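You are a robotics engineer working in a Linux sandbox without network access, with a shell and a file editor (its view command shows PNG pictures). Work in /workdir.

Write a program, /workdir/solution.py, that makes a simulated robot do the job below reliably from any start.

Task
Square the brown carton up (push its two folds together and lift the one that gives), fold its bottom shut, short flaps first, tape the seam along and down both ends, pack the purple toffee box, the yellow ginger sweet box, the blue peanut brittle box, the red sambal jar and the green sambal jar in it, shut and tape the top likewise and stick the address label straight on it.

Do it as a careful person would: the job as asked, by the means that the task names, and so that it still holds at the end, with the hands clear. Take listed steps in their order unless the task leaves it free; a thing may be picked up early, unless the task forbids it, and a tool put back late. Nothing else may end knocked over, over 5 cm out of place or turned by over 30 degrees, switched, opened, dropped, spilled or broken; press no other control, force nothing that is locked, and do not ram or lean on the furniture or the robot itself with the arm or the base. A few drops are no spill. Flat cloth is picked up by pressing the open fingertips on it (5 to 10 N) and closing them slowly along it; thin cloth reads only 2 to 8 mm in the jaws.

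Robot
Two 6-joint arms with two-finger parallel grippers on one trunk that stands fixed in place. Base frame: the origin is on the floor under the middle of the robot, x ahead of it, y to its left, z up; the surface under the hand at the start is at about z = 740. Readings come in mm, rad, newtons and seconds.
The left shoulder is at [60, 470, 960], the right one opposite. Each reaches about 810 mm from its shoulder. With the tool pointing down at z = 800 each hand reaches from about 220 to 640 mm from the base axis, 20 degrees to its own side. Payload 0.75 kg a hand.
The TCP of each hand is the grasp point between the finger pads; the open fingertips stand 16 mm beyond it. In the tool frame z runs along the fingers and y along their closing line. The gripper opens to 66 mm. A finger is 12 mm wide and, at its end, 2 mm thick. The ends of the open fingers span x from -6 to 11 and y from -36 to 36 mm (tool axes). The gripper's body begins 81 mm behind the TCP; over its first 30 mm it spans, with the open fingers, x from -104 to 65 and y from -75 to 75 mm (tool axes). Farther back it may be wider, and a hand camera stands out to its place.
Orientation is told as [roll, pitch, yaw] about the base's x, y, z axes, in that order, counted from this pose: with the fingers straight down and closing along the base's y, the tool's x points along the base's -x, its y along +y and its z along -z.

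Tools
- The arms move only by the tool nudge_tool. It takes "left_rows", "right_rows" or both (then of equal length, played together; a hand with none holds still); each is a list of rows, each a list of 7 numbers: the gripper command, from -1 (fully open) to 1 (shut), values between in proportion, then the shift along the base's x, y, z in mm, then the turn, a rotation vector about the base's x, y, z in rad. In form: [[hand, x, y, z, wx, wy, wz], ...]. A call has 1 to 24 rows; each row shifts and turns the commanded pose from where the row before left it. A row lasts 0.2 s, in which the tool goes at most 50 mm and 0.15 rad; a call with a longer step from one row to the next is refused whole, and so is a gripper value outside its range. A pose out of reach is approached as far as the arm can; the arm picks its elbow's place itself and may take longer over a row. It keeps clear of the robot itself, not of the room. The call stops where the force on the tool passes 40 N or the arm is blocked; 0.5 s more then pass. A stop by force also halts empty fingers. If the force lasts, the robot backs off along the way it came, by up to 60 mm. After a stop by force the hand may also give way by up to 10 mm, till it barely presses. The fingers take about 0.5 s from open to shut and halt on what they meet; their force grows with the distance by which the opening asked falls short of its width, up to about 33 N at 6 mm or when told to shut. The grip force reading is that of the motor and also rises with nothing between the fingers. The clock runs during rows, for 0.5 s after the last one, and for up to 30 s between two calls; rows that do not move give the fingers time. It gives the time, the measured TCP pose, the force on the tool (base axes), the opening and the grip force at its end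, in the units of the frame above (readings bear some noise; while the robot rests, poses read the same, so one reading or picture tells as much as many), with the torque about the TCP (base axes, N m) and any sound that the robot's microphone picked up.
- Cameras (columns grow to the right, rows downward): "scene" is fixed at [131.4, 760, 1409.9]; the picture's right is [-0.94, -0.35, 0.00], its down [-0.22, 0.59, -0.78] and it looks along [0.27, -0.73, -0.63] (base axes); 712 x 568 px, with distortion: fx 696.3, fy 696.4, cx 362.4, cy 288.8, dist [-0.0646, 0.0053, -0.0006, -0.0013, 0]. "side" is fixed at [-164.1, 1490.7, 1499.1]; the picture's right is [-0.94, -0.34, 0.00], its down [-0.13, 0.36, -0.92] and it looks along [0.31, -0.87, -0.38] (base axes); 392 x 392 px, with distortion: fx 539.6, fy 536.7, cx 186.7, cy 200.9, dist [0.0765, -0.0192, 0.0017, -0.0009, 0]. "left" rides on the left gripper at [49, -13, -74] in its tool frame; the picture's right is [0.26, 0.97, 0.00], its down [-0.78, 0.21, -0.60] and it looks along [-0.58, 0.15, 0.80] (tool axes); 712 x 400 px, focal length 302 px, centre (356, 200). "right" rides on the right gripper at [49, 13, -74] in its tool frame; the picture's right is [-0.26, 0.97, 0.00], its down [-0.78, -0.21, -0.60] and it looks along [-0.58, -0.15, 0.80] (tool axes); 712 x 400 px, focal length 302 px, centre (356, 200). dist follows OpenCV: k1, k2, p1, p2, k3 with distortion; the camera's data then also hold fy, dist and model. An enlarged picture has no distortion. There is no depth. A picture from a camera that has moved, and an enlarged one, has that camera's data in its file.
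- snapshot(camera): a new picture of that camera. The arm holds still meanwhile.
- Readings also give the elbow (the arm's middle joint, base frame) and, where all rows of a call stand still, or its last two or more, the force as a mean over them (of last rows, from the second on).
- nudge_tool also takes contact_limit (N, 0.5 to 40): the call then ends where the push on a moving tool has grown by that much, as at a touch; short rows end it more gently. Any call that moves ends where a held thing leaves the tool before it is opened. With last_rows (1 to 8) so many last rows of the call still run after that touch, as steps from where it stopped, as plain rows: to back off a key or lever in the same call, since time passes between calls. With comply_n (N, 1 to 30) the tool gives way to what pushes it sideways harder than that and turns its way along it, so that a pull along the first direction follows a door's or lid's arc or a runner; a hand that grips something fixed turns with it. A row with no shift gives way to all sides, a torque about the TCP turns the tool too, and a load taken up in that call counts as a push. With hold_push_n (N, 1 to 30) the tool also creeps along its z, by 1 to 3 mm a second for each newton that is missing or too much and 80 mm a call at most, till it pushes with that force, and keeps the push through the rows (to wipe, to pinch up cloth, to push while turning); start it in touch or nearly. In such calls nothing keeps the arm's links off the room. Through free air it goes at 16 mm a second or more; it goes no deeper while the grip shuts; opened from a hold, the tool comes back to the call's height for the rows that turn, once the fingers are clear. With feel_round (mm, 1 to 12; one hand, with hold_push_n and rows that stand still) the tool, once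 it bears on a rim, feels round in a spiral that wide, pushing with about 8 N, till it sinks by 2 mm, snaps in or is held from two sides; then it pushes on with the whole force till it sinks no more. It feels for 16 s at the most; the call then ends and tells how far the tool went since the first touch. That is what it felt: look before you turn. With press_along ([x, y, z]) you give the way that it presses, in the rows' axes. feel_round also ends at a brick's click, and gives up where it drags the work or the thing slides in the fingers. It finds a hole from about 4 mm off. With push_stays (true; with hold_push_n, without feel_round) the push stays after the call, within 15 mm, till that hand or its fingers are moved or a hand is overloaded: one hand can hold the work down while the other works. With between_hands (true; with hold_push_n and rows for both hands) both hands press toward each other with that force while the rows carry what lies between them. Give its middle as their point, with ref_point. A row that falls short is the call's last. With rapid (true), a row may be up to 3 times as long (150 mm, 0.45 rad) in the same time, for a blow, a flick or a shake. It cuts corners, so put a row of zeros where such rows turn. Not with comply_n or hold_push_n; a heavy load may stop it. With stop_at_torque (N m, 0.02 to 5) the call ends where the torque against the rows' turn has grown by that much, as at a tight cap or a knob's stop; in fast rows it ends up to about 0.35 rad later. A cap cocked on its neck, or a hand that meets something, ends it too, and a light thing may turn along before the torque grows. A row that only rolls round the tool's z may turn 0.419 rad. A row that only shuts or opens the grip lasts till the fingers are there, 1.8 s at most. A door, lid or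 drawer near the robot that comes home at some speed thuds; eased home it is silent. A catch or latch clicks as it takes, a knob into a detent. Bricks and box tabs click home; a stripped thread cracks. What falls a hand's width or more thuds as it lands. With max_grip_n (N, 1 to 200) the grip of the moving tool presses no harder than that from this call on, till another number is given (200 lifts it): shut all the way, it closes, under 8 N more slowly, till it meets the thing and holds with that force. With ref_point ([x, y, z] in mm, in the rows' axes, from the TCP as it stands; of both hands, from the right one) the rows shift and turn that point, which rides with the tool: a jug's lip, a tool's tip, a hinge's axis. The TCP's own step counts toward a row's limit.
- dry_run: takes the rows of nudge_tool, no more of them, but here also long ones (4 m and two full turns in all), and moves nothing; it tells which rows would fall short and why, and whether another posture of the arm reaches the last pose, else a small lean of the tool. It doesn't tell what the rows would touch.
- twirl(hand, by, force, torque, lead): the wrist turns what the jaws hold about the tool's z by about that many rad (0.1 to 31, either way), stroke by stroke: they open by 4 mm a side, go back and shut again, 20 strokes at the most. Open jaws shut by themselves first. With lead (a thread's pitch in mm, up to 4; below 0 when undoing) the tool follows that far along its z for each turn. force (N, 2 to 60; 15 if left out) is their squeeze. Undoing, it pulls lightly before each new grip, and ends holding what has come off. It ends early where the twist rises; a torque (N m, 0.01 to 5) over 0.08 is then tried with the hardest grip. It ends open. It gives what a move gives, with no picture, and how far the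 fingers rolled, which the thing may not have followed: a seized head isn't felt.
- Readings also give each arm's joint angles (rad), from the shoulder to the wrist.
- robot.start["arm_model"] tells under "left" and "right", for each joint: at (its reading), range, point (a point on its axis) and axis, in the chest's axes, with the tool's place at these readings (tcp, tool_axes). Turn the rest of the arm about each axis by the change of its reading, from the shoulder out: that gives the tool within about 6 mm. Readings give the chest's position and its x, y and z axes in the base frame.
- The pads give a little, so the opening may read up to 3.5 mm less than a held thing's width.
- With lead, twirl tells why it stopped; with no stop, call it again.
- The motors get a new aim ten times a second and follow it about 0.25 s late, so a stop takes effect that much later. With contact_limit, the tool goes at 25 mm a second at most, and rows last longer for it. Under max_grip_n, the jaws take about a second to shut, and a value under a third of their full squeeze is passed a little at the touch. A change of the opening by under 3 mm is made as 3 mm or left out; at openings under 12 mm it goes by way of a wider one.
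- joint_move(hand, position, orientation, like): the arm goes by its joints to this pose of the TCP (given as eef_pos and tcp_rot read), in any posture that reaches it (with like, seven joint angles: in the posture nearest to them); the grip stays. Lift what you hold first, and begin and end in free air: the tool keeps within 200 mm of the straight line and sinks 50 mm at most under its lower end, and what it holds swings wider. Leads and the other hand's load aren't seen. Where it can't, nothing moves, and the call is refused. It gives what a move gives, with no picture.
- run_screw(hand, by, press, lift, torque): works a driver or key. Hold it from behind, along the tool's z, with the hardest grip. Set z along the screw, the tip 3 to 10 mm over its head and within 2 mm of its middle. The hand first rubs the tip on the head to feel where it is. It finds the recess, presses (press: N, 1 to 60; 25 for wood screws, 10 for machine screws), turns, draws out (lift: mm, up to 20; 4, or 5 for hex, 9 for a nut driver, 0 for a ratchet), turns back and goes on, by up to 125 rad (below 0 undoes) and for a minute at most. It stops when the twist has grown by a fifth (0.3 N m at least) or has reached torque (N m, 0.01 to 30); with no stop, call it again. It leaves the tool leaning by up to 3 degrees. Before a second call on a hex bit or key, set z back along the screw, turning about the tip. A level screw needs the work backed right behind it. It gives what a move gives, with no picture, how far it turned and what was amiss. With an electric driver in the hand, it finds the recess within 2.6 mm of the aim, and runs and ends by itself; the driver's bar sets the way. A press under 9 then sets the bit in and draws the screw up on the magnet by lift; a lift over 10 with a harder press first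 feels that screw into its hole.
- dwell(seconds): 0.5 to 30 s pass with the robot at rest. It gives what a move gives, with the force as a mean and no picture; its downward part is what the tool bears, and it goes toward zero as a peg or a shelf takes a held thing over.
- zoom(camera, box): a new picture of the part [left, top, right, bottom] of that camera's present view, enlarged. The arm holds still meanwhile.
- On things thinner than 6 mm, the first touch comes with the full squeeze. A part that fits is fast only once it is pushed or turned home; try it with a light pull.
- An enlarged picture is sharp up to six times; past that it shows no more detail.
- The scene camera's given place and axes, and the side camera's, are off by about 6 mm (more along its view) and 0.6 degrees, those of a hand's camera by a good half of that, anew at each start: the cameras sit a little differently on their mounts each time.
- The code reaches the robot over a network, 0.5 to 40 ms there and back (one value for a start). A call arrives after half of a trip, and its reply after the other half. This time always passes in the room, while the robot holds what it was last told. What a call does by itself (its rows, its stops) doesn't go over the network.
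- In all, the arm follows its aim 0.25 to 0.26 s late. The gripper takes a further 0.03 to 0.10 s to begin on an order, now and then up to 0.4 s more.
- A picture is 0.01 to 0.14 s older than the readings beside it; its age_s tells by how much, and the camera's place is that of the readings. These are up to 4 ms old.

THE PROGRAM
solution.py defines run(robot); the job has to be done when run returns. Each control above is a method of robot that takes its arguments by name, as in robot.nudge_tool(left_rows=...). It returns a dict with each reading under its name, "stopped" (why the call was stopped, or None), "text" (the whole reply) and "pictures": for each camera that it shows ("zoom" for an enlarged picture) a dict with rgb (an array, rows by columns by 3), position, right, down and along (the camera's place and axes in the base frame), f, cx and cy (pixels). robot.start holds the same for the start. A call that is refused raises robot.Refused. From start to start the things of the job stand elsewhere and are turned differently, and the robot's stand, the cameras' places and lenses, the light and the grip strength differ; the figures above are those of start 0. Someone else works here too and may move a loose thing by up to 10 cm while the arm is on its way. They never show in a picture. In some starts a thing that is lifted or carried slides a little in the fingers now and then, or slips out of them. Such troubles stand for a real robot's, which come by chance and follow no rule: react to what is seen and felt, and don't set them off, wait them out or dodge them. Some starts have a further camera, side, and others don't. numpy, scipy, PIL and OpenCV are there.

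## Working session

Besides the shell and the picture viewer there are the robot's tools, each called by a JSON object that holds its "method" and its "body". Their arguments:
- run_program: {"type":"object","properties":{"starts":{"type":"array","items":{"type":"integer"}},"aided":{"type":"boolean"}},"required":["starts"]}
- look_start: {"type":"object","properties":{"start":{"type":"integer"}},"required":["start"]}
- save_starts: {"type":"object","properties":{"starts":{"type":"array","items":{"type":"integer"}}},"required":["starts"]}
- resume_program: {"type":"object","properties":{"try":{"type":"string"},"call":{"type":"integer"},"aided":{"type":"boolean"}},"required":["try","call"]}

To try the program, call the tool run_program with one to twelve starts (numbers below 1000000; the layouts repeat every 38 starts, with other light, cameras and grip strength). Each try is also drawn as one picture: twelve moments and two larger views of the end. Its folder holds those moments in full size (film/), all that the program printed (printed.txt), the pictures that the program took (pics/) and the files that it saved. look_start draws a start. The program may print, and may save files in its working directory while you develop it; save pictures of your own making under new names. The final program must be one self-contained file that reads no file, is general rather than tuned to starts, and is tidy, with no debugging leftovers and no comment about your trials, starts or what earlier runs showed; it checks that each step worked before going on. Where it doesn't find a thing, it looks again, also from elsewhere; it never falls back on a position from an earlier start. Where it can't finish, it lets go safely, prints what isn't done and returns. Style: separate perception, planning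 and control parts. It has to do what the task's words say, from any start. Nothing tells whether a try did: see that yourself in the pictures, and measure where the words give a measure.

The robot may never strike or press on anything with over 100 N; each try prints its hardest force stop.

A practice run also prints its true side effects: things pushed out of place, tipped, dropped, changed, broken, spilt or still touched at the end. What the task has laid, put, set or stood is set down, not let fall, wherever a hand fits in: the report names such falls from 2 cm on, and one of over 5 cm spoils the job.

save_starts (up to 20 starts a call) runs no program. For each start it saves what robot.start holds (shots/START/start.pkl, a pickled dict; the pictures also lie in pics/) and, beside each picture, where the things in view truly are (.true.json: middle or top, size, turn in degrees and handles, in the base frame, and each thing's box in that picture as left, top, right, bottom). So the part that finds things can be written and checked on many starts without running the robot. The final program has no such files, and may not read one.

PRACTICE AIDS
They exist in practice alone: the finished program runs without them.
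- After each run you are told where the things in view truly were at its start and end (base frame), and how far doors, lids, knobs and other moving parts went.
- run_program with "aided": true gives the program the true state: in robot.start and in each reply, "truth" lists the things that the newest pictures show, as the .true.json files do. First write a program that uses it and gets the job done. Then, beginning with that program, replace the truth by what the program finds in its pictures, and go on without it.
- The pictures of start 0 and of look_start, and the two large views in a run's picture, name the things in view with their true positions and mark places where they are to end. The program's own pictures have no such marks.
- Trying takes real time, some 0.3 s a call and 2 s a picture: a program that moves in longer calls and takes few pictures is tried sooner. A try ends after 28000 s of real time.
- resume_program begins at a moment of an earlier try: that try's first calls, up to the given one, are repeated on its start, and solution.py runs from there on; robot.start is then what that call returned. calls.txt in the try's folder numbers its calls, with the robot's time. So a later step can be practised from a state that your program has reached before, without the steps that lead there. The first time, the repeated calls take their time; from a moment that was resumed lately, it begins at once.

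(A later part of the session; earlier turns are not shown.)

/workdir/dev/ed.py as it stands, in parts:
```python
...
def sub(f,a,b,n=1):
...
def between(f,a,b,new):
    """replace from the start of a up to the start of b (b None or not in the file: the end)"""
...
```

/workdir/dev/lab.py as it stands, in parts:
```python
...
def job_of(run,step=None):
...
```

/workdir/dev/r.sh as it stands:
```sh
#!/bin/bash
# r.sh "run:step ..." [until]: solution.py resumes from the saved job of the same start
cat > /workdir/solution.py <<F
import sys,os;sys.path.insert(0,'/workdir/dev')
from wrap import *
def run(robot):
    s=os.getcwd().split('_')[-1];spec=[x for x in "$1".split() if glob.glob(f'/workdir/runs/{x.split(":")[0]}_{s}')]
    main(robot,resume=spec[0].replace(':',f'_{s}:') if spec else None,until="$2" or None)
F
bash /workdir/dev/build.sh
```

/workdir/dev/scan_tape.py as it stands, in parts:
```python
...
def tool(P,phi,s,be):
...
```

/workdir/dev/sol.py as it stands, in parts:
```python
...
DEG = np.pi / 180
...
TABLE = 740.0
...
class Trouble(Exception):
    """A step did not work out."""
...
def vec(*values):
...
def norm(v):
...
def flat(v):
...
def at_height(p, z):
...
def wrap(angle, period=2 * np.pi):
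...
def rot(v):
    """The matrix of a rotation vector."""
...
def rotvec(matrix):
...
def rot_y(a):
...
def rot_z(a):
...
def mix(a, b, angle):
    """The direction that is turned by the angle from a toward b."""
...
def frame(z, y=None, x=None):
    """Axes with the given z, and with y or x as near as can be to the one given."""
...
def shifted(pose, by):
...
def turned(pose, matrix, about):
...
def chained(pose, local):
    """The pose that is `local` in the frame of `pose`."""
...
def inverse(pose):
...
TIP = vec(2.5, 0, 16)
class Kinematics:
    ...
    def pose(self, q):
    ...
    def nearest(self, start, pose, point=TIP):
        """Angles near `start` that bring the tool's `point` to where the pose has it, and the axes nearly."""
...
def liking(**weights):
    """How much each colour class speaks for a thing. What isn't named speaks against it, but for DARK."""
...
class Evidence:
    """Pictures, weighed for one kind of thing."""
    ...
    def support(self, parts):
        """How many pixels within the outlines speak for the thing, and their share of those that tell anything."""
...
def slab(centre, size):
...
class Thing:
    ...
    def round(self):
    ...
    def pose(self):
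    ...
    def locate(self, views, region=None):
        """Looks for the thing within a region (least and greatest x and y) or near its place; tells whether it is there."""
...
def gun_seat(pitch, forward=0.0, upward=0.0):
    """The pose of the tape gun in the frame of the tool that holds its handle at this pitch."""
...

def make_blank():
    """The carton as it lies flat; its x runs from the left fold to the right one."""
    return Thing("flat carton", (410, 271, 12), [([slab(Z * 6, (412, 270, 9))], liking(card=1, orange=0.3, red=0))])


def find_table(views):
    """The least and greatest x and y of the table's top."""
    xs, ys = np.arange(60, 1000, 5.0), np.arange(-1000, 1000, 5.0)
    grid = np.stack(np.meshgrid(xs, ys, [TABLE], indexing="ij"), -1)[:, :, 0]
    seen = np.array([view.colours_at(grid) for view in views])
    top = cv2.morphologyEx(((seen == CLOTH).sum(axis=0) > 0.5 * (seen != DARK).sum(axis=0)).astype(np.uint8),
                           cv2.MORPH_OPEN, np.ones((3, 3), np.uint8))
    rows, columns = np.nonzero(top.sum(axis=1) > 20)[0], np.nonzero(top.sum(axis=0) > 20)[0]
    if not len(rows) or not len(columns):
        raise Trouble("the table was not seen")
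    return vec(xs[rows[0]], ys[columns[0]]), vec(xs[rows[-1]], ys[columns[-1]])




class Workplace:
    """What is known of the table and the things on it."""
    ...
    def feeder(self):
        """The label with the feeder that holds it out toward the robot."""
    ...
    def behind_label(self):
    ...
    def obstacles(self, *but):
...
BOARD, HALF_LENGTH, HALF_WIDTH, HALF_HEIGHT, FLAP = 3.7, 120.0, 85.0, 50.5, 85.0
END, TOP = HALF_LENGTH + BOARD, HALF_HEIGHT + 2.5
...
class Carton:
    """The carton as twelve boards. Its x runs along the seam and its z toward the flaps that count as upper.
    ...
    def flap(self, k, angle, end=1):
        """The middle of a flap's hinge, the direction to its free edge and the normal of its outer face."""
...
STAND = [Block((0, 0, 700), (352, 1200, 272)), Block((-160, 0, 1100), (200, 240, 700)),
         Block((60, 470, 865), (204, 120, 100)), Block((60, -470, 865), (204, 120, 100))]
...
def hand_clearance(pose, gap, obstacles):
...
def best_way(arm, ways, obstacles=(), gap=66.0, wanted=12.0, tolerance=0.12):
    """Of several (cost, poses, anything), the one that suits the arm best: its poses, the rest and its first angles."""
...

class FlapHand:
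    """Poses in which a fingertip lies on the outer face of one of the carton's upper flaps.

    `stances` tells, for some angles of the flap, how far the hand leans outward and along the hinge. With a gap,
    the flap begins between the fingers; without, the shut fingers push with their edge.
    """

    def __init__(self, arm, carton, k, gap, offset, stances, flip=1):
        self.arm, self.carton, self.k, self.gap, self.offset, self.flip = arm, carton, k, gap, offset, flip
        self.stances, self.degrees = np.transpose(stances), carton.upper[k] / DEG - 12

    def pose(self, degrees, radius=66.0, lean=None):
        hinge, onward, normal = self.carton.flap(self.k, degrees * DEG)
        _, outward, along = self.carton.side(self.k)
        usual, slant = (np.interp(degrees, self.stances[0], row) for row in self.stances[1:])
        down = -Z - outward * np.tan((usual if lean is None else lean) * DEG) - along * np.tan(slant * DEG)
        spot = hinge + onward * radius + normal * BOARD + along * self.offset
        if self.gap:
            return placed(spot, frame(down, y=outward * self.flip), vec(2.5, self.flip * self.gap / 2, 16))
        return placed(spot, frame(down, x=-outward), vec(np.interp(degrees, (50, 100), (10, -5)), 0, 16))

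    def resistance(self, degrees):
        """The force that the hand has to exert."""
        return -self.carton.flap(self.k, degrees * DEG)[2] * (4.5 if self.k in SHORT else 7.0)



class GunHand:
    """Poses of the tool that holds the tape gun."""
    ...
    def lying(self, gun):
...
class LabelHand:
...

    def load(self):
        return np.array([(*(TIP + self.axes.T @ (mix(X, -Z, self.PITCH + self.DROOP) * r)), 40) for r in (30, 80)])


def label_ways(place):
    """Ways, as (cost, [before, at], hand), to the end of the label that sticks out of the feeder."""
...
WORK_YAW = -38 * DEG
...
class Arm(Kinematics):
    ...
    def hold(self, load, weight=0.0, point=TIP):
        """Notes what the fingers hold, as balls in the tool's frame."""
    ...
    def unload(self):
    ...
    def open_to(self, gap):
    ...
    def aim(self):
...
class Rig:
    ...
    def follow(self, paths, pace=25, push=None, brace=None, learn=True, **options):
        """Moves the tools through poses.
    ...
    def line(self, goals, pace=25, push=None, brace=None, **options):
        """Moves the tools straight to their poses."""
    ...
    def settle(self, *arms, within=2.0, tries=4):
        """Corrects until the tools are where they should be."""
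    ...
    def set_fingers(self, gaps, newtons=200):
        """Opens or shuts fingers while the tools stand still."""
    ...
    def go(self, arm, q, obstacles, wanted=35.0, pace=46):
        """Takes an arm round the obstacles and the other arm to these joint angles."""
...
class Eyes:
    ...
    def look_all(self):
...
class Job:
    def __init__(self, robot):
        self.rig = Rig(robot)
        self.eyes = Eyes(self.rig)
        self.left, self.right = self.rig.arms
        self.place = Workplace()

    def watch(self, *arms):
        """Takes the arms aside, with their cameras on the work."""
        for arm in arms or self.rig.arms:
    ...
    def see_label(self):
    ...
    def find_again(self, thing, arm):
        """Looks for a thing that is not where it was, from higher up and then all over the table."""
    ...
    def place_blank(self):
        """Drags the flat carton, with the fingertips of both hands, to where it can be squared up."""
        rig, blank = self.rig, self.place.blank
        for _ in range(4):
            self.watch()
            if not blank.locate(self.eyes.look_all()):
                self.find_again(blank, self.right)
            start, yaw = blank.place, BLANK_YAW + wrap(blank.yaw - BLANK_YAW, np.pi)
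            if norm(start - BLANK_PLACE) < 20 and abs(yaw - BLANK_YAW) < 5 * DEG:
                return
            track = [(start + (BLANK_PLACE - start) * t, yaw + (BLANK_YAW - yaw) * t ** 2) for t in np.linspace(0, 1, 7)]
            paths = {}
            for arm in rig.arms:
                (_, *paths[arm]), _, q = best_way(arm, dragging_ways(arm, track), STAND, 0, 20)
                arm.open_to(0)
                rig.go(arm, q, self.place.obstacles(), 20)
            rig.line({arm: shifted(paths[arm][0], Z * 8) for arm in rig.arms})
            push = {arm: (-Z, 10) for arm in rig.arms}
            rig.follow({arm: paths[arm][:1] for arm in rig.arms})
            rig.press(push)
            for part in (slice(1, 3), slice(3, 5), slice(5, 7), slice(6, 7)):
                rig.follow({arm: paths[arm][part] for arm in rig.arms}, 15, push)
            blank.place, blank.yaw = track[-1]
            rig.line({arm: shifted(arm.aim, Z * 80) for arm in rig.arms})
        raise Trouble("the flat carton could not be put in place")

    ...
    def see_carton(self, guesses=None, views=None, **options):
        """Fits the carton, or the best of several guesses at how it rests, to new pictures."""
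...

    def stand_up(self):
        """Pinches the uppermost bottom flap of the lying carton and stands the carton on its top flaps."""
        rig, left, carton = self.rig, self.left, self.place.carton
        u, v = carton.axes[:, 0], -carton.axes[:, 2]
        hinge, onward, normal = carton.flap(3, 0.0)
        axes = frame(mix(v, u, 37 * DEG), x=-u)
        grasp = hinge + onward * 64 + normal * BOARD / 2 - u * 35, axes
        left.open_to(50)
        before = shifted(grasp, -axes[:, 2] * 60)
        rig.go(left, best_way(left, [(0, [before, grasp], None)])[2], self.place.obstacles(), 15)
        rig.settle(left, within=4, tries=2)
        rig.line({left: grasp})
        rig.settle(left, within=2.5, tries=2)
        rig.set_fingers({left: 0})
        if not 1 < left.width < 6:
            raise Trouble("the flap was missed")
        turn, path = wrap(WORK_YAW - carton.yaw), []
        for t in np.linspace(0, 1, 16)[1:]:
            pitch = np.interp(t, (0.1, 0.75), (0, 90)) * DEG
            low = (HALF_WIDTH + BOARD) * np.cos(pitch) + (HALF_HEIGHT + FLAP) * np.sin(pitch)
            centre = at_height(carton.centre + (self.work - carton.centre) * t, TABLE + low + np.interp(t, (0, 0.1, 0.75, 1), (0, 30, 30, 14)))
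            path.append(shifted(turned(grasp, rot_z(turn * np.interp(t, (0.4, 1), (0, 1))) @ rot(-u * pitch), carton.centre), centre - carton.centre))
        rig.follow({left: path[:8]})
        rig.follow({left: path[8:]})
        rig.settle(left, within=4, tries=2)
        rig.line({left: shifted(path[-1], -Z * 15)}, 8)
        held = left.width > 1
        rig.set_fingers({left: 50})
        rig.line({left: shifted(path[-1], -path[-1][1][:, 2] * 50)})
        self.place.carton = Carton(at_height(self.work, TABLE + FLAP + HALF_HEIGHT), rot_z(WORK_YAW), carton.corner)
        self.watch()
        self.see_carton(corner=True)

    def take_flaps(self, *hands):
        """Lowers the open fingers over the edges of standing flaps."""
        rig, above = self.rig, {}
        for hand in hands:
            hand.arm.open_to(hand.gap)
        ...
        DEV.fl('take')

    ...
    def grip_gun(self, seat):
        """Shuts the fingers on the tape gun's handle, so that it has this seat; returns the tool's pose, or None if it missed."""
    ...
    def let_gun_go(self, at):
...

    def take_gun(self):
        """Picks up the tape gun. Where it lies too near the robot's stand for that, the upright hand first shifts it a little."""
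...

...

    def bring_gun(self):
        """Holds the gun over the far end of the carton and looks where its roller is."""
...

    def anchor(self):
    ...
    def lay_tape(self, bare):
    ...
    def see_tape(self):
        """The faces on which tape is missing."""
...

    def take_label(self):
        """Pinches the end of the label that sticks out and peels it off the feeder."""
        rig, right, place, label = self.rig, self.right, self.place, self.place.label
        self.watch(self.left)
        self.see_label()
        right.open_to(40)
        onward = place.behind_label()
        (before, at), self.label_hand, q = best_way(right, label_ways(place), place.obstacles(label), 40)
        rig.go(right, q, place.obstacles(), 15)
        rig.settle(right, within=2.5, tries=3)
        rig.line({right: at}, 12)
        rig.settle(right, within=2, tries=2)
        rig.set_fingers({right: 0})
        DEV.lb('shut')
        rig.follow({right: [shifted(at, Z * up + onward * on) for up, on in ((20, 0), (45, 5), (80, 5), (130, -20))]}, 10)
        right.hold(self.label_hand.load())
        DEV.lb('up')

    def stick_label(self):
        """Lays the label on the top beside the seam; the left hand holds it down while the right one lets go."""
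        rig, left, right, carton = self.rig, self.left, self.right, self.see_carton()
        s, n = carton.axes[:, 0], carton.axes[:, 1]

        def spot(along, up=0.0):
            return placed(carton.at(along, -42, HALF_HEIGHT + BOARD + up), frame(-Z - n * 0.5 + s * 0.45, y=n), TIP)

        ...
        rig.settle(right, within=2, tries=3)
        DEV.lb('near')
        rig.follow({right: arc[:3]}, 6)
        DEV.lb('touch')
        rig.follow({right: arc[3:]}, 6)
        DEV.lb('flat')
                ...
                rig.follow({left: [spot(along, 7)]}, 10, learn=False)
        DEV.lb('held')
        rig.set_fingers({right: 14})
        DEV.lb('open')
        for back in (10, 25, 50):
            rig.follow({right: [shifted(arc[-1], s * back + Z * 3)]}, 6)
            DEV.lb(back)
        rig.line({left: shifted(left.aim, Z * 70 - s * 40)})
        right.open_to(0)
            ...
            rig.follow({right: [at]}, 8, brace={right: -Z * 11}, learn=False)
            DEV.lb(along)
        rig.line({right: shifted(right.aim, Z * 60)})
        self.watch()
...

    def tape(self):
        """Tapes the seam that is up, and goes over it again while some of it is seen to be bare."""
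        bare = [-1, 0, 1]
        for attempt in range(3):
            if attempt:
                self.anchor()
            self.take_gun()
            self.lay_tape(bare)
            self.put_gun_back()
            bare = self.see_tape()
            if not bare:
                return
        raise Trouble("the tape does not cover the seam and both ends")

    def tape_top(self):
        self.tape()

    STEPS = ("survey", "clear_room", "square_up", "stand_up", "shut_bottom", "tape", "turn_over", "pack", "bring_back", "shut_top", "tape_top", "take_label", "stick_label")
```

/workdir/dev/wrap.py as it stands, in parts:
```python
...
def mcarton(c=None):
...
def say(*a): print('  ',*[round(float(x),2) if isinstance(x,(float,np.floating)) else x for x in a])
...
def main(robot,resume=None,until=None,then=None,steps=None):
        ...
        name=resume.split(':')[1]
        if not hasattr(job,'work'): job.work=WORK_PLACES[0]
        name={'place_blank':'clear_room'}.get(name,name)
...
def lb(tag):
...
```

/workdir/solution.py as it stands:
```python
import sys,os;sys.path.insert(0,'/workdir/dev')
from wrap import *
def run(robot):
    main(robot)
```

```bash
cd /workdir; cat src/24_carton*; sed -n 1,60p src/10_geo*; cat dev/ed.py dev/build.sh
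```

```text
BOARD, HALF_LENGTH, HALF_WIDTH, HALF_HEIGHT, FLAP = 3.7, 120.0, 85.0, 50.5, 85.0
END, TOP = HALF_LENGTH + BOARD, HALF_HEIGHT + 2.5
SHORT, LONG = (0, 1), (2, 3)
BALANCE = vec(0, 0, 14)
CARD_LIKING = liking(card=1, orange=0.3, red=0, yellow=0, purple=0, green=0, blue=-0.3, other=-0.3)


class Carton:
    """The carton as twelve boards. Its x runs along the seam and its z toward the flaps that count as upper.

    Sides 0 and 1 are the short ones at -x and +x, sides 2 and 3 the long ones at -y and +y. `corner` is the
    angle from x to the short walls. A flap's angle is 0 when it is in line with its wall and 90 degrees when shut.
    """

    def __init__(self, centre, axes, corner):
        self.centre, self.axes, self.corner = centre, axes, corner
        self.upper, self.lower = np.zeros(4), np.zeros(4)
        self.score = self.share = 0.0

    @property
    def yaw(self):
        return np.arctan2(self.axes[1, 0], self.axes[0, 0])

    @property
    def pose(self):
        return self.centre, self.axes

    def at(self, along, across, up):
        return self.centre + self.axes @ vec(along, across, up)

    def side(self, k):
        """The middle of a wall's inner face, its outward normal and the direction along it."""
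        sign, long, short = 2 * (k % 2) - 1, self.axes[:, 0], self.axes @ heading(self.corner)
        if k in SHORT:
            return self.centre + long * sign * HALF_LENGTH, cross(short, self.axes[:, 2]) * sign, short
        return self.centre + short * sign * HALF_WIDTH, self.axes[:, 1] * sign, long

    def flap(self, k, angle, end=1):
        """The middle of a flap's hinge, the direction to its free edge and the normal of its outer face."""
        middle, outward, _ = self.side(k)
        up = self.axes[:, 2] * end
        return middle + up * (HALF_HEIGHT - 3.5 * (k in SHORT)), mix(up, -outward, angle), mix(outward, up, angle)

    def boards(self):
        """The middles of the boards, their axes (as rows) and their sizes."""
        boards = []
        for k in range(4):
            middle, outward, along = self.side(k)
            span = 2 * (HALF_WIDTH if k in SHORT else HALF_LENGTH)
            boards.append((middle + outward * BOARD / 2, (along, self.axes[:, 2], outward), (span, 2 * HALF_HEIGHT, BOARD)))
            for end, angles in ((1, self.upper), (-1, self.lower)):
                hinge, onward, normal = self.flap(k, angles[k], end)
                boards.append((hinge + onward * FLAP / 2 + normal * BOARD / 2, (along, onward, normal),
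                               (span - 12 * (k in SHORT), FLAP, BOARD)))
        return (np.array(part) for part in zip(*boards))

    def parts(self):
        middles, axes, sizes = self.boards()
        return middles[:, None] + (box_corners(1.0)[None] * sizes[:, None]) @ axes

    def distance(self, points):
        middles, axes, sizes = self.boards()
        beyond = np.abs(np.einsum("bij,bnj->bni", axes, points[None] - middles[:, None])) - sizes[:, None] / 2
        return (np.linalg.norm(np.maximum(beyond, 0), axis=2) + np.minimum(beyond.max(axis=2), 0)).min(axis=0)

    def changed(self, shift=(0, 0, 0), turn=0.0, corner=0.0, upper=0.0, lower=0.0):
        other = Carton(self.centre + shift, rot_z(turn) @ self.axes, self.corner + corner)
        if abs(self.axes[2, 1]) > 0.9:
            other.centre = at_height(other.centre, TABLE + BOARD + HALF_WIDTH * np.sin(other.corner))
        other.upper, other.lower = self.upper + upper, self.lower + lower
        return other

    def fitted(self, views, corner=False, flaps=(), reach=12.0):
        """The carton moved on the table, and bent where that is asked for, until its outline suits the views."""
        evidence, flaps = Evidence(views, CARD_LIKING), list(flaps)

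        def variant(values):
            upper, values = np.zeros(4), np.r_[values, np.zeros(5)]
            upper[flaps] = values[3 + corner:][:len(flaps)]
            return self.changed(flat(values), values[2], values[3] * corner, upper)

        values = best_values(lambda v: evidence.score(variant(v).parts()), np.zeros(3), (reach, reach, reach / 120))
        steps = np.r_[4, 4, 0.03, [0.08] * corner, [0.15] * len(flaps)]
        if len(steps) > 3:
            values = best_values(lambda v: evidence.score(variant(v).parts()), np.r_[values, 0 * steps[3:]], steps, 5.0, 3)
        return variant(values).rated(evidence)

    def rated(self, evidence):
        pixels, self.share = evidence.support(self.parts())
        self.score = evidence.score(self.parts()) * (pixels > 3000 and self.share > 0.85)
        return self

    def rolled(self, angle, about, shift=0.0):
        """The carton with its far end turned up by the angle."""
        other = self.changed()
        other.centre, other.axes = shifted(turned(self.pose, rot(-self.axes[:, 1] * angle), about), shift)
        return other

    @property
    def roll(self):
        """The angle by which the far end has been turned up from upright."""
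        return np.arctan2(self.axes[:, 2] @ cross(Z, self.axes[:, 1]), self.axes[2, 2])

    def resting(self, roll):
        """The carton on the table at this roll."""
        other = self.rolled(roll - self.roll, self.at(*BALANCE))
        other.centre[2] += TABLE - other.parts()[..., 2].min()
        return other

    def swung(self, views):
        """The carton that hangs between the hands, turned until its outline suits the views."""
        evidence, along = Evidence(views, CARD_LIKING), cross(self.axes[:, 1], Z)

        def variant(values):
            return self.rolled(values[0], self.at(*BALANCE), along * values[1] + Z * values[2])

        def score(values):
            return evidence.score(variant(values).parts())

        start = max((vec(angle * DEG, 0, 0) for angle in range(0, 360, 10)), key=score)
        return variant(best_values(score, start, (0.1, 5, 5), 30.0)).rated(evidence)

    def holds(self, thing, view):
        """Tells whether a view from above shows the thing's colour through the opening."""
        window, mask = view.outline(np.array([slab(Z * HALF_HEIGHT, (2 * HALF_LENGTH - 10, 2 * HALF_WIDTH - 10, 0))]) @ self.axes.T + self.centre)
        DEV.say('holds', (view.colours[window][mask > 0] == thing.colour).sum())
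        return (view.colours[window][mask > 0] == thing.colour).sum() > 300

    def grid(self, along, across, up):
        """Points of the carton's frame in rows and columns; one of the coordinates is a single number."""
        return self.centre + np.stack(np.meshgrid(along, across, up, indexing="ij"), -1).squeeze() @ self.axes.T

    def bare_faces(self, near, far):
        """Where views of the two ends show no tape, which is redder than card: the near wall (-1), top (0) or far wall (1)."""
        across = np.arange(-66, 66.1, 2.0)

        def redness(view, grid):
            rgb = view.rgb_at(grid).astype(np.float32) + 5
            red = np.where(np.isin(view.colours_at(grid), (CARD, ORANGE, OTHER)), np.log(rgb[..., 0] / rgb[..., 1]), np.nan)
            middle, beside = (np.ma.median(np.ma.masked_invalid(red[:, part]), axis=1) for part in (abs(across) < 13, abs(across) > 37))
            return (middle - beside).filled(0)

        top = np.max([redness(view, self.grid(np.arange(-108, 109, 6.0), across, TOP)) for view in (near, far)], axis=0)
        walls = {end: redness(view, self.grid(END * end, across, vec(14, 18, 32, 36)).swapaxes(0, 1)) for end, view in ((-1, near), (1, far))}
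        DEV.say('tape', np.round(top * 100).astype(int), {k: np.round(v * 100) for k, v in walls.items()})
        return [face for face, red in {0: top, **walls}.items() if np.maximum(red[1:], red[:-1]).min() < 0.06]

    def on_seam(self, view):
        """The carton moved sideways and turned so that its seam is where a view from close above shows it."""
        along, across = np.arange(-100, 116, 2.0), np.arange(-36, 36, 0.5)
        grid = self.grid(along, across, TOP)
        shade = np.log(view.rgb_at(grid).mean(axis=2) + 10)
        card = np.isin(view.colours_at(grid), (CARD, ORANGE))
        ridge = np.minimum(np.roll(shade, 7, 1), np.roll(shade, -7, 1)) - shade
        ridge = cv2.blur(np.clip(ridge, 0, 0.5) * np.roll(card, 9, 1) * np.roll(card, -9, 1), (3, 1))
        lines = [(offset, slope) for offset in np.arange(-16, 16, 0.5) for slope in np.arange(-0.1, 0.1, 0.004)]
        scores = [ridge[np.arange(len(along)), np.searchsorted(across, offset + slope * along - 0.25)].mean() for offset, slope in lines]
        offset, slope = lines[int(np.argmax(scores))]
        DEV.say('seam', offset, slope / DEG, max(scores))
        return self.changed(self.axes[:, 1] * offset, slope) if max(scores) > 0.05 else self
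"""Set up a carton, pack it, tape it and label it with two arms.

The file has five parts: geometry and kinematics, perception, planning, control and the job itself.
Lengths are in mm, angles in rad and forces in N. A pose is a pair (position, rotation matrix).
"""
import functools
import itertools
import re

import cv2
import numpy as np
from scipy.optimize import minimize
from scipy.spatial import cKDTree
from scipy.spatial.transform import Rotation

# ======================================================================================================
# Geometry and kinematics
# ======================================================================================================

DEG = np.pi / 180
X, Y, Z = np.eye(3)
TABLE = 740.0
SIDES = ("left", "right")


class Trouble(Exception):
    """A step did not work out."""


class Touch(Trouble):
    """An arm has met something."""


class Astray(Trouble):
    """A tool has slid off what it pressed on."""


class Slip(Trouble):
    """What a hand held has left it."""


def vec(*values):
    return np.array(values, float)


def norm(v):
    return float(np.linalg.norm(v))


def unit(v):
    return np.asarray(v, float) / np.linalg.norm(v)


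def flat(v):
    return vec(v[0], v[1], 0)


def at_height(p, z):
    return vec(p[0], p[1], z)

import glob
def _f(f): return f if '/' in f else glob.glob(f'/workdir/src/{f}*.py')[0]
def sub(f,a,b,n=1):
    f=_f(f);s=open(f).read()
    if a not in s: return print('!! NOT FOUND',f,a[:70])
    open(f,'w').write(s.replace(a,b) if n==0 else s.replace(a,b,n))
def between(f,a,b,new):
    """replace from the start of a up to the start of b (b None or not in the file: the end)"""
    f=_f(f);s=open(f).read()
    if a not in s: open('/tmp/lost.txt','w').write(new);return print('!! NOT FOUND (text in /tmp/lost.txt)',f,a[:70])
    i=s.index(a);k=s.find(b,i+1) if b else -1
    if b and k<0: print('!! end not found, replaced to the end of',f)
    open(f,'w').write(s[:i]+new+(s[k:] if k>=0 else ''))
#!/bin/bash
cd /workdir; cat src/[0-9]*.py > dev/sol.py; python3 -c "import ast;ast.parse(open('dev/sol.py').read())"
```

```bash
cd /workdir/dev; grep -h -B1 "^== stand_up" ../runs/109*/log.txt | cut -c1-130; grep -h "work " ../runs/109*/log.txt | cut -c1-60; grep -n "def rot\b\|def rot(\|def rot_\|def chained\|def inverse\|def placed\|def turned\|def wrap" -A2 ../src/10* | grep -v '^--' | cut -c1-160
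cat > /tmp/e.py <<'E'
from ed import *
between('54','    def stand_up(self):','    def take_flaps','''    def stand_up(self):
        """Stands the carton on its top flaps at the place where it is shut."""
        for _ in range(4):
            self.carry_by_flap()
            self.watch()
            carton = self.see_carton([self.place.carton.settled(lying) for lying in (False, True)], corner=True)
            if carton.axes[2, 2] > 0.9 and norm(flat(carton.centre - self.work)) < 25 and abs(wrap(carton.yaw - WORK_YAW)) < 10 * DEG:
                return
        raise Trouble("the carton could not be stood up")

    def carry_by_flap(self):
        rig, left, carton = self.rig, self.left, self.place.carton
        grasp, path = flap_carrying(carton, self.work)
        left.open_to(50)
        before = shifted(grasp, -grasp[1][:, 2] * 60)
        rig.go(left, best_way(left, [(0, [before, grasp], None)])[2], self.place.obstacles(), 15)
        rig.settle(left, within=4, tries=2)
        rig.line({left: grasp})
        rig.settle(left, within=2.5, tries=2)
        rig.set_fingers({left: 0})
        DEV.say('flap', left.width)
        if 1 < left.width < 6:
            left.hold(np.array([(*TIP, 10)]))
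            with contextlib.suppress(Slip):
                rig.follow({left: path[:8]})
                rig.follow({left: path[8:]})
                rig.settle(left, within=4, tries=2)
                rig.line({left: shifted(path[-1], -Z * 15)}, 8)
            left.unload()
            carton.centre, carton.axes = chained(left.aim, chained(inverse(grasp), carton.pose))
        rig.set_fingers({left: 50})
        rig.line({left: shifted(left.aim, Z * 15 - left.aim[1][:, 2] * 50)})

''')
sub('10','import functools','import contextlib\nimport functools')
sub('24','    def swung(self, views):','''    def settled(self, lying):
        """The open carton on the table, on a long wall or on its lower flaps."""
        height = BOARD + HALF_WIDTH if lying else FLAP + HALF_HEIGHT
        return Carton(at_height(self.centre, TABLE + height), rot_z(self.yaw) @ rot(X * lying * np.pi / 2), self.corner)

    def swung(self, views):''')
sub('32','class FlapHand:','''def flap_carrying(carton, point):
    """The pose that pinches the open carton's back flap, and the path from there that stands the carton at the point."""
    s, tipped, turn = carton.axes[:, 0], np.arccos(min(1.0, carton.axes[2, 2])), wrap(WORK_YAW - carton.yaw)
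    hinge, onward, normal = carton.flap(3, 0.0)
    grasp, path = (hinge + onward * 64 + normal * BOARD / 2 - s * 35, frame(mix(-onward, s, 37 * DEG), x=-s)), []
    for t in np.linspace(0, 1, 16)[1:]:
        lean = np.interp(t, (0.1, 0.75), (tipped, 0))
        height = (HALF_WIDTH + BOARD) * np.sin(lean) + (HALF_HEIGHT + FLAP) * np.cos(lean) + np.interp(t, (0, 0.1, 0.75, 1), (0, 30, 30, 14))
        centre = at_height(carton.centre + (point - carton.centre) * t, TABLE + height)
        turning = rot_z(np.interp(t, (0.4, 1), (0, turn))) @ rot(s * (lean - tipped))
        path.append(shifted(turned(grasp, turning, carton.centre), centre - carton.centre))
    return grasp, path


class FlapHand:''')
between('56','    def take_gun(self):','    def bring_gun','''    def shift_gun(self, shift):
        """Moves the tape gun a little with the upright hand, which needs less room than the leaning one."""
        rig, right, gun = self.rig, self.right, self.place.gun
        at = self.grip_gun(chained((0 * Z, rot_z(np.pi)), gun_seat(0.0, 8)))
        if at:
            rig.follow({right: [shifted(at, Z * 4), shifted(at, shift + Z * 4), shifted(at, shift)]}, 6)
            rig.settle(right, within=3, tries=2)
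            gun.place, self.gun_shift = gun.place + shift, self.gun_shift + shift
            self.let_gun_go(shifted(at, shift))

    def take_gun(self):
        """Takes hold of the tape gun; where it lies too near the robot's stand for that, shifts it first."""
        for _ in range(6):
            room = hand_clearance(chained(self.place.gun.pose, inverse(gun_seat(40 * DEG))), 66, STAND)
            if room < 8:
                self.shift_gun(X * (16 - room))
            elif self.grip_gun(gun_seat(40 * DEG)):
                self.gun_hand = GunHand(self.right, gun_seat(46 * DEG))
                return
        raise Trouble("the tape gun could not be picked up")

    def put_gun_back(self):
        rig, right, gun = self.rig, self.right, self.place.gun
        at = self.gun_hand.lying(gun)
        rig.go(right, best_way(right, [(0, [shifted(at, Z * 65), at], None)])[2], self.place.obstacles(gun), 20, 25)
        rig.line({right: shifted(at, Z * 25)}, 20)
        rig.settle(right, within=4, tries=1)
        rig.line({right: shifted(at, -Z * 3)}, 8)
        right.unload()
        rig.follow({right: [at]})
        self.let_gun_go(at)

    def use_gun(self, bare):
        """Picks the tape gun up, makes a pass with it and puts it back. If it slips out, it is picked up anew."""
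        rig, right, gun, home = self.rig, self.right, self.place.gun, None
        for _ in range(3):
            self.take_gun()
            gun.place, gun.yaw = home = home or (gun.place, gun.yaw)
            try:
                rig.line({right: shifted(right.aim, Z * 75)}, 15)
                if bare:
                    self.lay_tape(bare)
                bare = []
                return self.put_gun_back()
            except Slip:
                gun.place = at_height(right.where, TABLE)
                self.let_gun_go(right.now)
                self.find_again(gun, right)
        raise Trouble("the tape gun does not stay in the hand")

''')
between('90','    def tape(self):','    STEPS','''    def tape(self):
        """Tapes the seam that is up, and goes over it again while some of it is seen to be bare."""
        bare = [-1, 0, 1]
        for attempt in range(3):
            if attempt:
                self.anchor()
            self.use_gun(bare)
            bare = self.see_tape()
            if not bare:
                return
        raise Trouble("the tape does not cover the seam and both ends")

    def tape_top(self):
        self.tape()
        if norm(self.gun_shift) > 20:
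            self.shift_gun(-self.gun_shift)

''')
sub('50','        self.place = Workplace()\n','        self.place = Workplace()\n        self.work = self.gun_hand = self.label_hand = None\n        self.gun_shift = np.zeros(3)\n')
sub('./wrap.py',"        if not hasattr(job,'work')","        if not hasattr(job,'gun_shift'): job.gun_shift=np.zeros(3)\n        if not hasattr(job,'work')")
sub('32','    def load(self):\n        return np.array([(*(TIP + self.axes.T','''    def sheet(self, tool):
        """Where the middle of the label hangs from the tool."""
        return (slab(X * 55, (70, 60, 0)) @ rot_y(self.PITCH + self.DROOP).T @ self.axes + TIP) @ tool[1].T + tool[0]

    def load(self):
        return np.array([(*(TIP + self.axes.T''')
between('62','    def take_label(self):','    def stick_label','''    def take_label(self):
        """Pinches the end of the label that sticks out and peels it off the feeder."""
        rig, right, place, label = self.rig, self.right, self.place, self.place.label
        self.watch(self.left)
        for _ in range(3):
            self.see_label()
            right.open_to(40)
            onward = place.behind_label()
            (_, at), self.label_hand, q = best_way(right, label_ways(place), place.obstacles(label), 40)
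            rig.go(right, q, place.obstacles(), 15)
            rig.settle(right, within=2.5, tries=3)
            rig.line({right: at}, 12)
            rig.settle(right, within=2, tries=2)
            rig.set_fingers({right: 0})
            right.hold(self.label_hand.load())
            with contextlib.suppress(Slip):
                rig.follow({right: [shifted(at, Z * up + onward * on) for up, on in ((20, 0), (45, 5), (80, 5), (130, -20))]}, 10)
                DEV.lb('up')
                if shows_label(self.eyes.look_all(), self.label_hand.sheet(right.now)):
                    return
            right.unload()
        raise Trouble("the label could not be taken")

''')
sub('62',"        self.watch()\n        DEV.lb('end')",'''
    def check_label(self):
        """Takes the hands clear and looks whether the label lies straight on the carton's top."""
        self.watch()
        views, label = self.eyes.look_all(), self.place.label
        carton = self.see_carton(views=views)
        label.place, label.yaw = carton.at(0, -42, TOP), carton.yaw + np.pi / 2
        label.level = label.place[2] - label.size[2]
        found = label.locate(views, (carton.centre[:2] - 110, carton.centre[:2] + 110))
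        DEV.say('stuck', found, label.found, (label.place - carton.centre) @ carton.axes, wrap(label.yaw - carton.yaw, np.pi / 2) / DEG)
        DEV.lb('end')
        if not found or abs(wrap(label.yaw - carton.yaw, np.pi / 2)) > 10 * DEG:
            raise Trouble("the label is not seen to lie straight on the carton")
''')
sub('90','"stick_label")','"stick_label", "check_label")')
sub('22','def make_blank():','''def shows_label(views, sheet):
    """Tells whether the views show white paper within the outline of a sheet."""
    pixels, share = Evidence(views, liking(white=1, other=0, red=0)).support(sheet[None])
    DEV.say('sheet', pixels, share, [np.round(Evidence([v], liking(white=1, other=0, red=0)).support(sheet[None]), 2) for v in views])
    return pixels > 150 and share > 0.4


def make_blank():''')
sub('22','''vec(xs[rows[-1]], ys[columns[-1]])



''','''vec(xs[rows[-1]], ys[columns[-1]])

''')
for k in ("        DEV.lb('near')\n","        DEV.lb('touch')\n","        DEV.lb('held')\n","        DEV.lb('open')\n","            DEV.lb(back)\n","            DEV.lb(along)\n"): sub('62',k,'')
E
python3 /tmp/e.py 2>&1 || PYTHONPATH=. python3 /tmp/e.py; bash r.sh ""; tail -c 300 ../src/62*
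```

```text
   M[398 -84 876] yaw-39 cor88 up[0 0 0 0] lo[0 0 0 0] sh0.99 | T[340, -145, 876] -38/90 w87~,87 B 0 0 0 -0 T 0~ 0 0 0~
== stand_up call 190 sim 265 real 403 T[340, -145, 876] -38/90 w87~,87 B 0 0 0 -0 T 0~ 0 0 0~
--
   M[399 -82 876] yaw-39 cor86 up[0 0 0 0] lo[0 0 0 0] sh0.98 | T[338, -152, 876] -38/90 w85~,85 B -0 0 0 -0 T 0~ 0 0 0~
== stand_up call 223 sim 310 real 451 T[338, -152, 876] -38/90 w85~,85 B -0 0 0 -0 T 0~ 0 0 0~
--
   M[401 -85 876] yaw-39 cor86 up[0 0 0 0] lo[0 0 0 0] sh0.99 | T[345, -153, 876] -38/90 w86~,86 B 0 0 0 0~ T 0~ 0 0 0~
== stand_up call 188 sim 260 real 387 T[345, -153, 876] -38/90 w86~,86 B 0 0 0 0~ T 0~ 0 0 0~
--
   M[403 -88 876] yaw-39 cor89 up[0 0 0 0] lo[0 0 0 0] sh0.99 | T[351, -153, 876] -37/90 w88~,88 B -0 0 0 -0 T -0~ 0 0 0~
== stand_up call 211 sim 302 real 447 T[351, -153, 876] -37/90 w88~,88 B -0 0 0 -0 T -0~ 0 0 0~
--
   M[368 -62 876] yaw-38 cor82 up[0 0 0 0] lo[0 0 0 0] sh0.99 | T[301, -125, 876] -38/90 w81~,81 B 0 0 0 0 T 0~ 0 1 0~
== stand_up call 239 sim 297 real 448 T[301, -125, 876] -38/90 w81~,81 B 0 0 0 0 T 0~ 0 1 0~
   work [405. -90. 740.] [ 185. -770.] [875. 570.]
   work [405. -90. 740.] [ 235. -820.] [935. 525.]
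   work [405. -90. 740.] [ 135. -820.] [825. 525.]
   work [405. -90. 740.] [ 230. -830.] [930. 525.]
   work [360. -25. 740.] [ 225. -625.] [915. 725.]
   work [375. -70. 740.] [ 235. -730.] [940. 645.]
66:def wrap(angle, period=2 * np.pi):
67-    return (angle + period / 2) % period - period / 2
68-
70:def rot(v):
71-    """The matrix of a rotation vector."""
72-    return cv2.Rodrigues(np.asarray(v, float))[0]
79:def rot_y(a):
80-    c, s = np.cos(a), np.sin(a)
81-    return np.array([[c, 0, s], [0, 1, 0], [-s, 0, c]])
84:def rot_z(a):
85-    c, s = np.cos(a), np.sin(a)
86-    return np.array([[c, -s, 0], [s, c, 0], [0, 0, 1]])
116:def turned(pose, matrix, about):
117-    return about + matrix @ (pose[0] - about), matrix @ pose[1]
118-
120:def placed(point, axes, local):
121-    """The pose with these axes that has its own point `local` at `point`."""
122-    return point - axes @ local, axes
125:def chained(pose, local):
126-    """The pose that is `local` in the frame of `pose`."""
127-    return pose[0] + pose[1] @ local[0], pose[1] @ local[1]
130:def inverse(pose):
131-    return -pose[1].T @ pose[0], pose[1].T
132-
Traceback (most recent call last):
  File "/tmp/e.py", line 1, in <module>
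    from ed import *
ModuleNotFoundError: No module named 'ed'
', found, label.found, (label.place - carton.centre) @ carton.axes, wrap(label.yaw - carton.yaw, np.pi / 2) / DEG)
        DEV.lb('end')
        if not found or abs(wrap(label.yaw - carton.yaw, np.pi / 2)) > 10 * DEG:
            raise Trouble("the label is not seen to lie straight on the carton")
```

```bash
cd /workdir/dev; cat > t17.py <<'E'
from lab import *
sol.DEV=sys.modules['wrap']
j=job_of('109_start74','square_up')[0];c=j.place.carton;a=j.left
print(mcarton(c),j.work)
for w in WORK_PLACES:
    g,path=flap_carrying(c,w);q=best_way(a,[(0,[shifted(g,-g[1][:,2]*60),g],None)])[2];o=[]
    for p in [g]+path:
        q=a.nearest(q,p);r=a.pose(q);o.append(f'{norm(r[0]-p[0]):.0f}/{norm(rotvec(r[1]@p[1].T))/DEG:.0f}')
    print(w,' '.join(o),(q/DEG).round())
E
python3 t17.py; grep -B4 "^== stand_up" ../runs/109_start74/log.txt | cut -c1-150;  grep -B2 "^== square_up" ../runs/109_start74/log.txt | cut -c1-150
```

```text
M[395 -26 829] yaw-91 cor93 up[0 0 0 0] lo[0 0 0 0] sh0.98 [375. -70. 740.]
[405. -90. 740.] 0/0 0/0 0/0 0/0 0/0 1/1 1/1 0/0 0/0 0/0 0/0 0/0 0/0 0/0 0/0 0/0 [ 55.  25.  73. -12.  47.  24.]
[390. -80. 740.] 0/0 0/0 0/0 0/0 0/0 1/1 1/1 0/0 0/0 0/0 0/0 0/0 0/0 0/0 0/0 0/0 [ 56.  22.  79. -13.  45.  26.]
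[375. -70. 740.] 0/0 0/0 0/0 0/0 0/0 1/0 1/1 0/0 0/0 0/0 0/0 0/0 0/0 0/0 0/0 0/0 [ 57.  19.  84. -14.  44.  27.]
[390. -45. 740.] 0/0 0/0 0/0 0/0 0/0 1/1 1/1 0/0 0/0 0/0 0/0 0/0 0/0 0/0 0/0 0/0 [ 53.  16.  87. -12.  42.  23.]
[372. -45. 740.] 0/0 0/0 0/0 0/0 0/0 1/1 1/1 0/0 0/0 0/0 0/0 0/0 0/0 0/0 0/0 0/0 [ 55.  14.  90. -14.  41.  26.]
[360. -25. 740.] 0/0 0/0 0/0 0/0 0/0 1/0 1/1 0/0 0/0 0/0 0/0 0/0 0/0 0/0 0/0 0/0 [ 55.  10.  96. -14.  40.  27.]
a 134 R [394 -27 868] [-0.   0.5 -0.1] [3 0 8] L [393 276 861] [ 2  0 -3] th135 t0 [389 -31 742] -90.0
   M[395 -26 829] yaw-91 cor93 up[0 0 0 0] lo[0 0 0 0] sh0.98 | T[389, -32, 742] -90/0 w90,90 B 0 0 0~ 0~ T 0 0 0~ 0~
== square_up call 226 sim 272 real 414 T[389, -32, 742] -90/0 w90,90 B 0 0 0~ 0~ T 0 0 0~ 0~
   M[368 -62 876] yaw-38 cor82 up[0 0 0 0] lo[0 0 0 0] sh0.99 | T[301, -125, 876] -38/90 w81~,81 B 0 0 0 0 T 0~ 0 1 0~
== stand_up call 239 sim 297 real 448 T[301, -125, 876] -38/90 w81~,81 B 0 0 0 0 T 0~ 0 1 0~
a 134 R [394 -27 868] [-0.   0.5 -0.1] [3 0 8] L [393 276 861] [ 2  0 -3] th135 t0 [389 -31 742] -90.0
   M[395 -26 829] yaw-91 cor93 up[0 0 0 0] lo[0 0 0 0] sh0.98 | T[389, -32, 742] -90/0 w90,90 B 0 0 0~ 0~ T 0 0 0~ 0~
== square_up call 226 sim 272 real 414 T[389, -32, 742] -90/0 w90,90 B 0 0 0~ 0~ T 0 0 0~ 0~
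```

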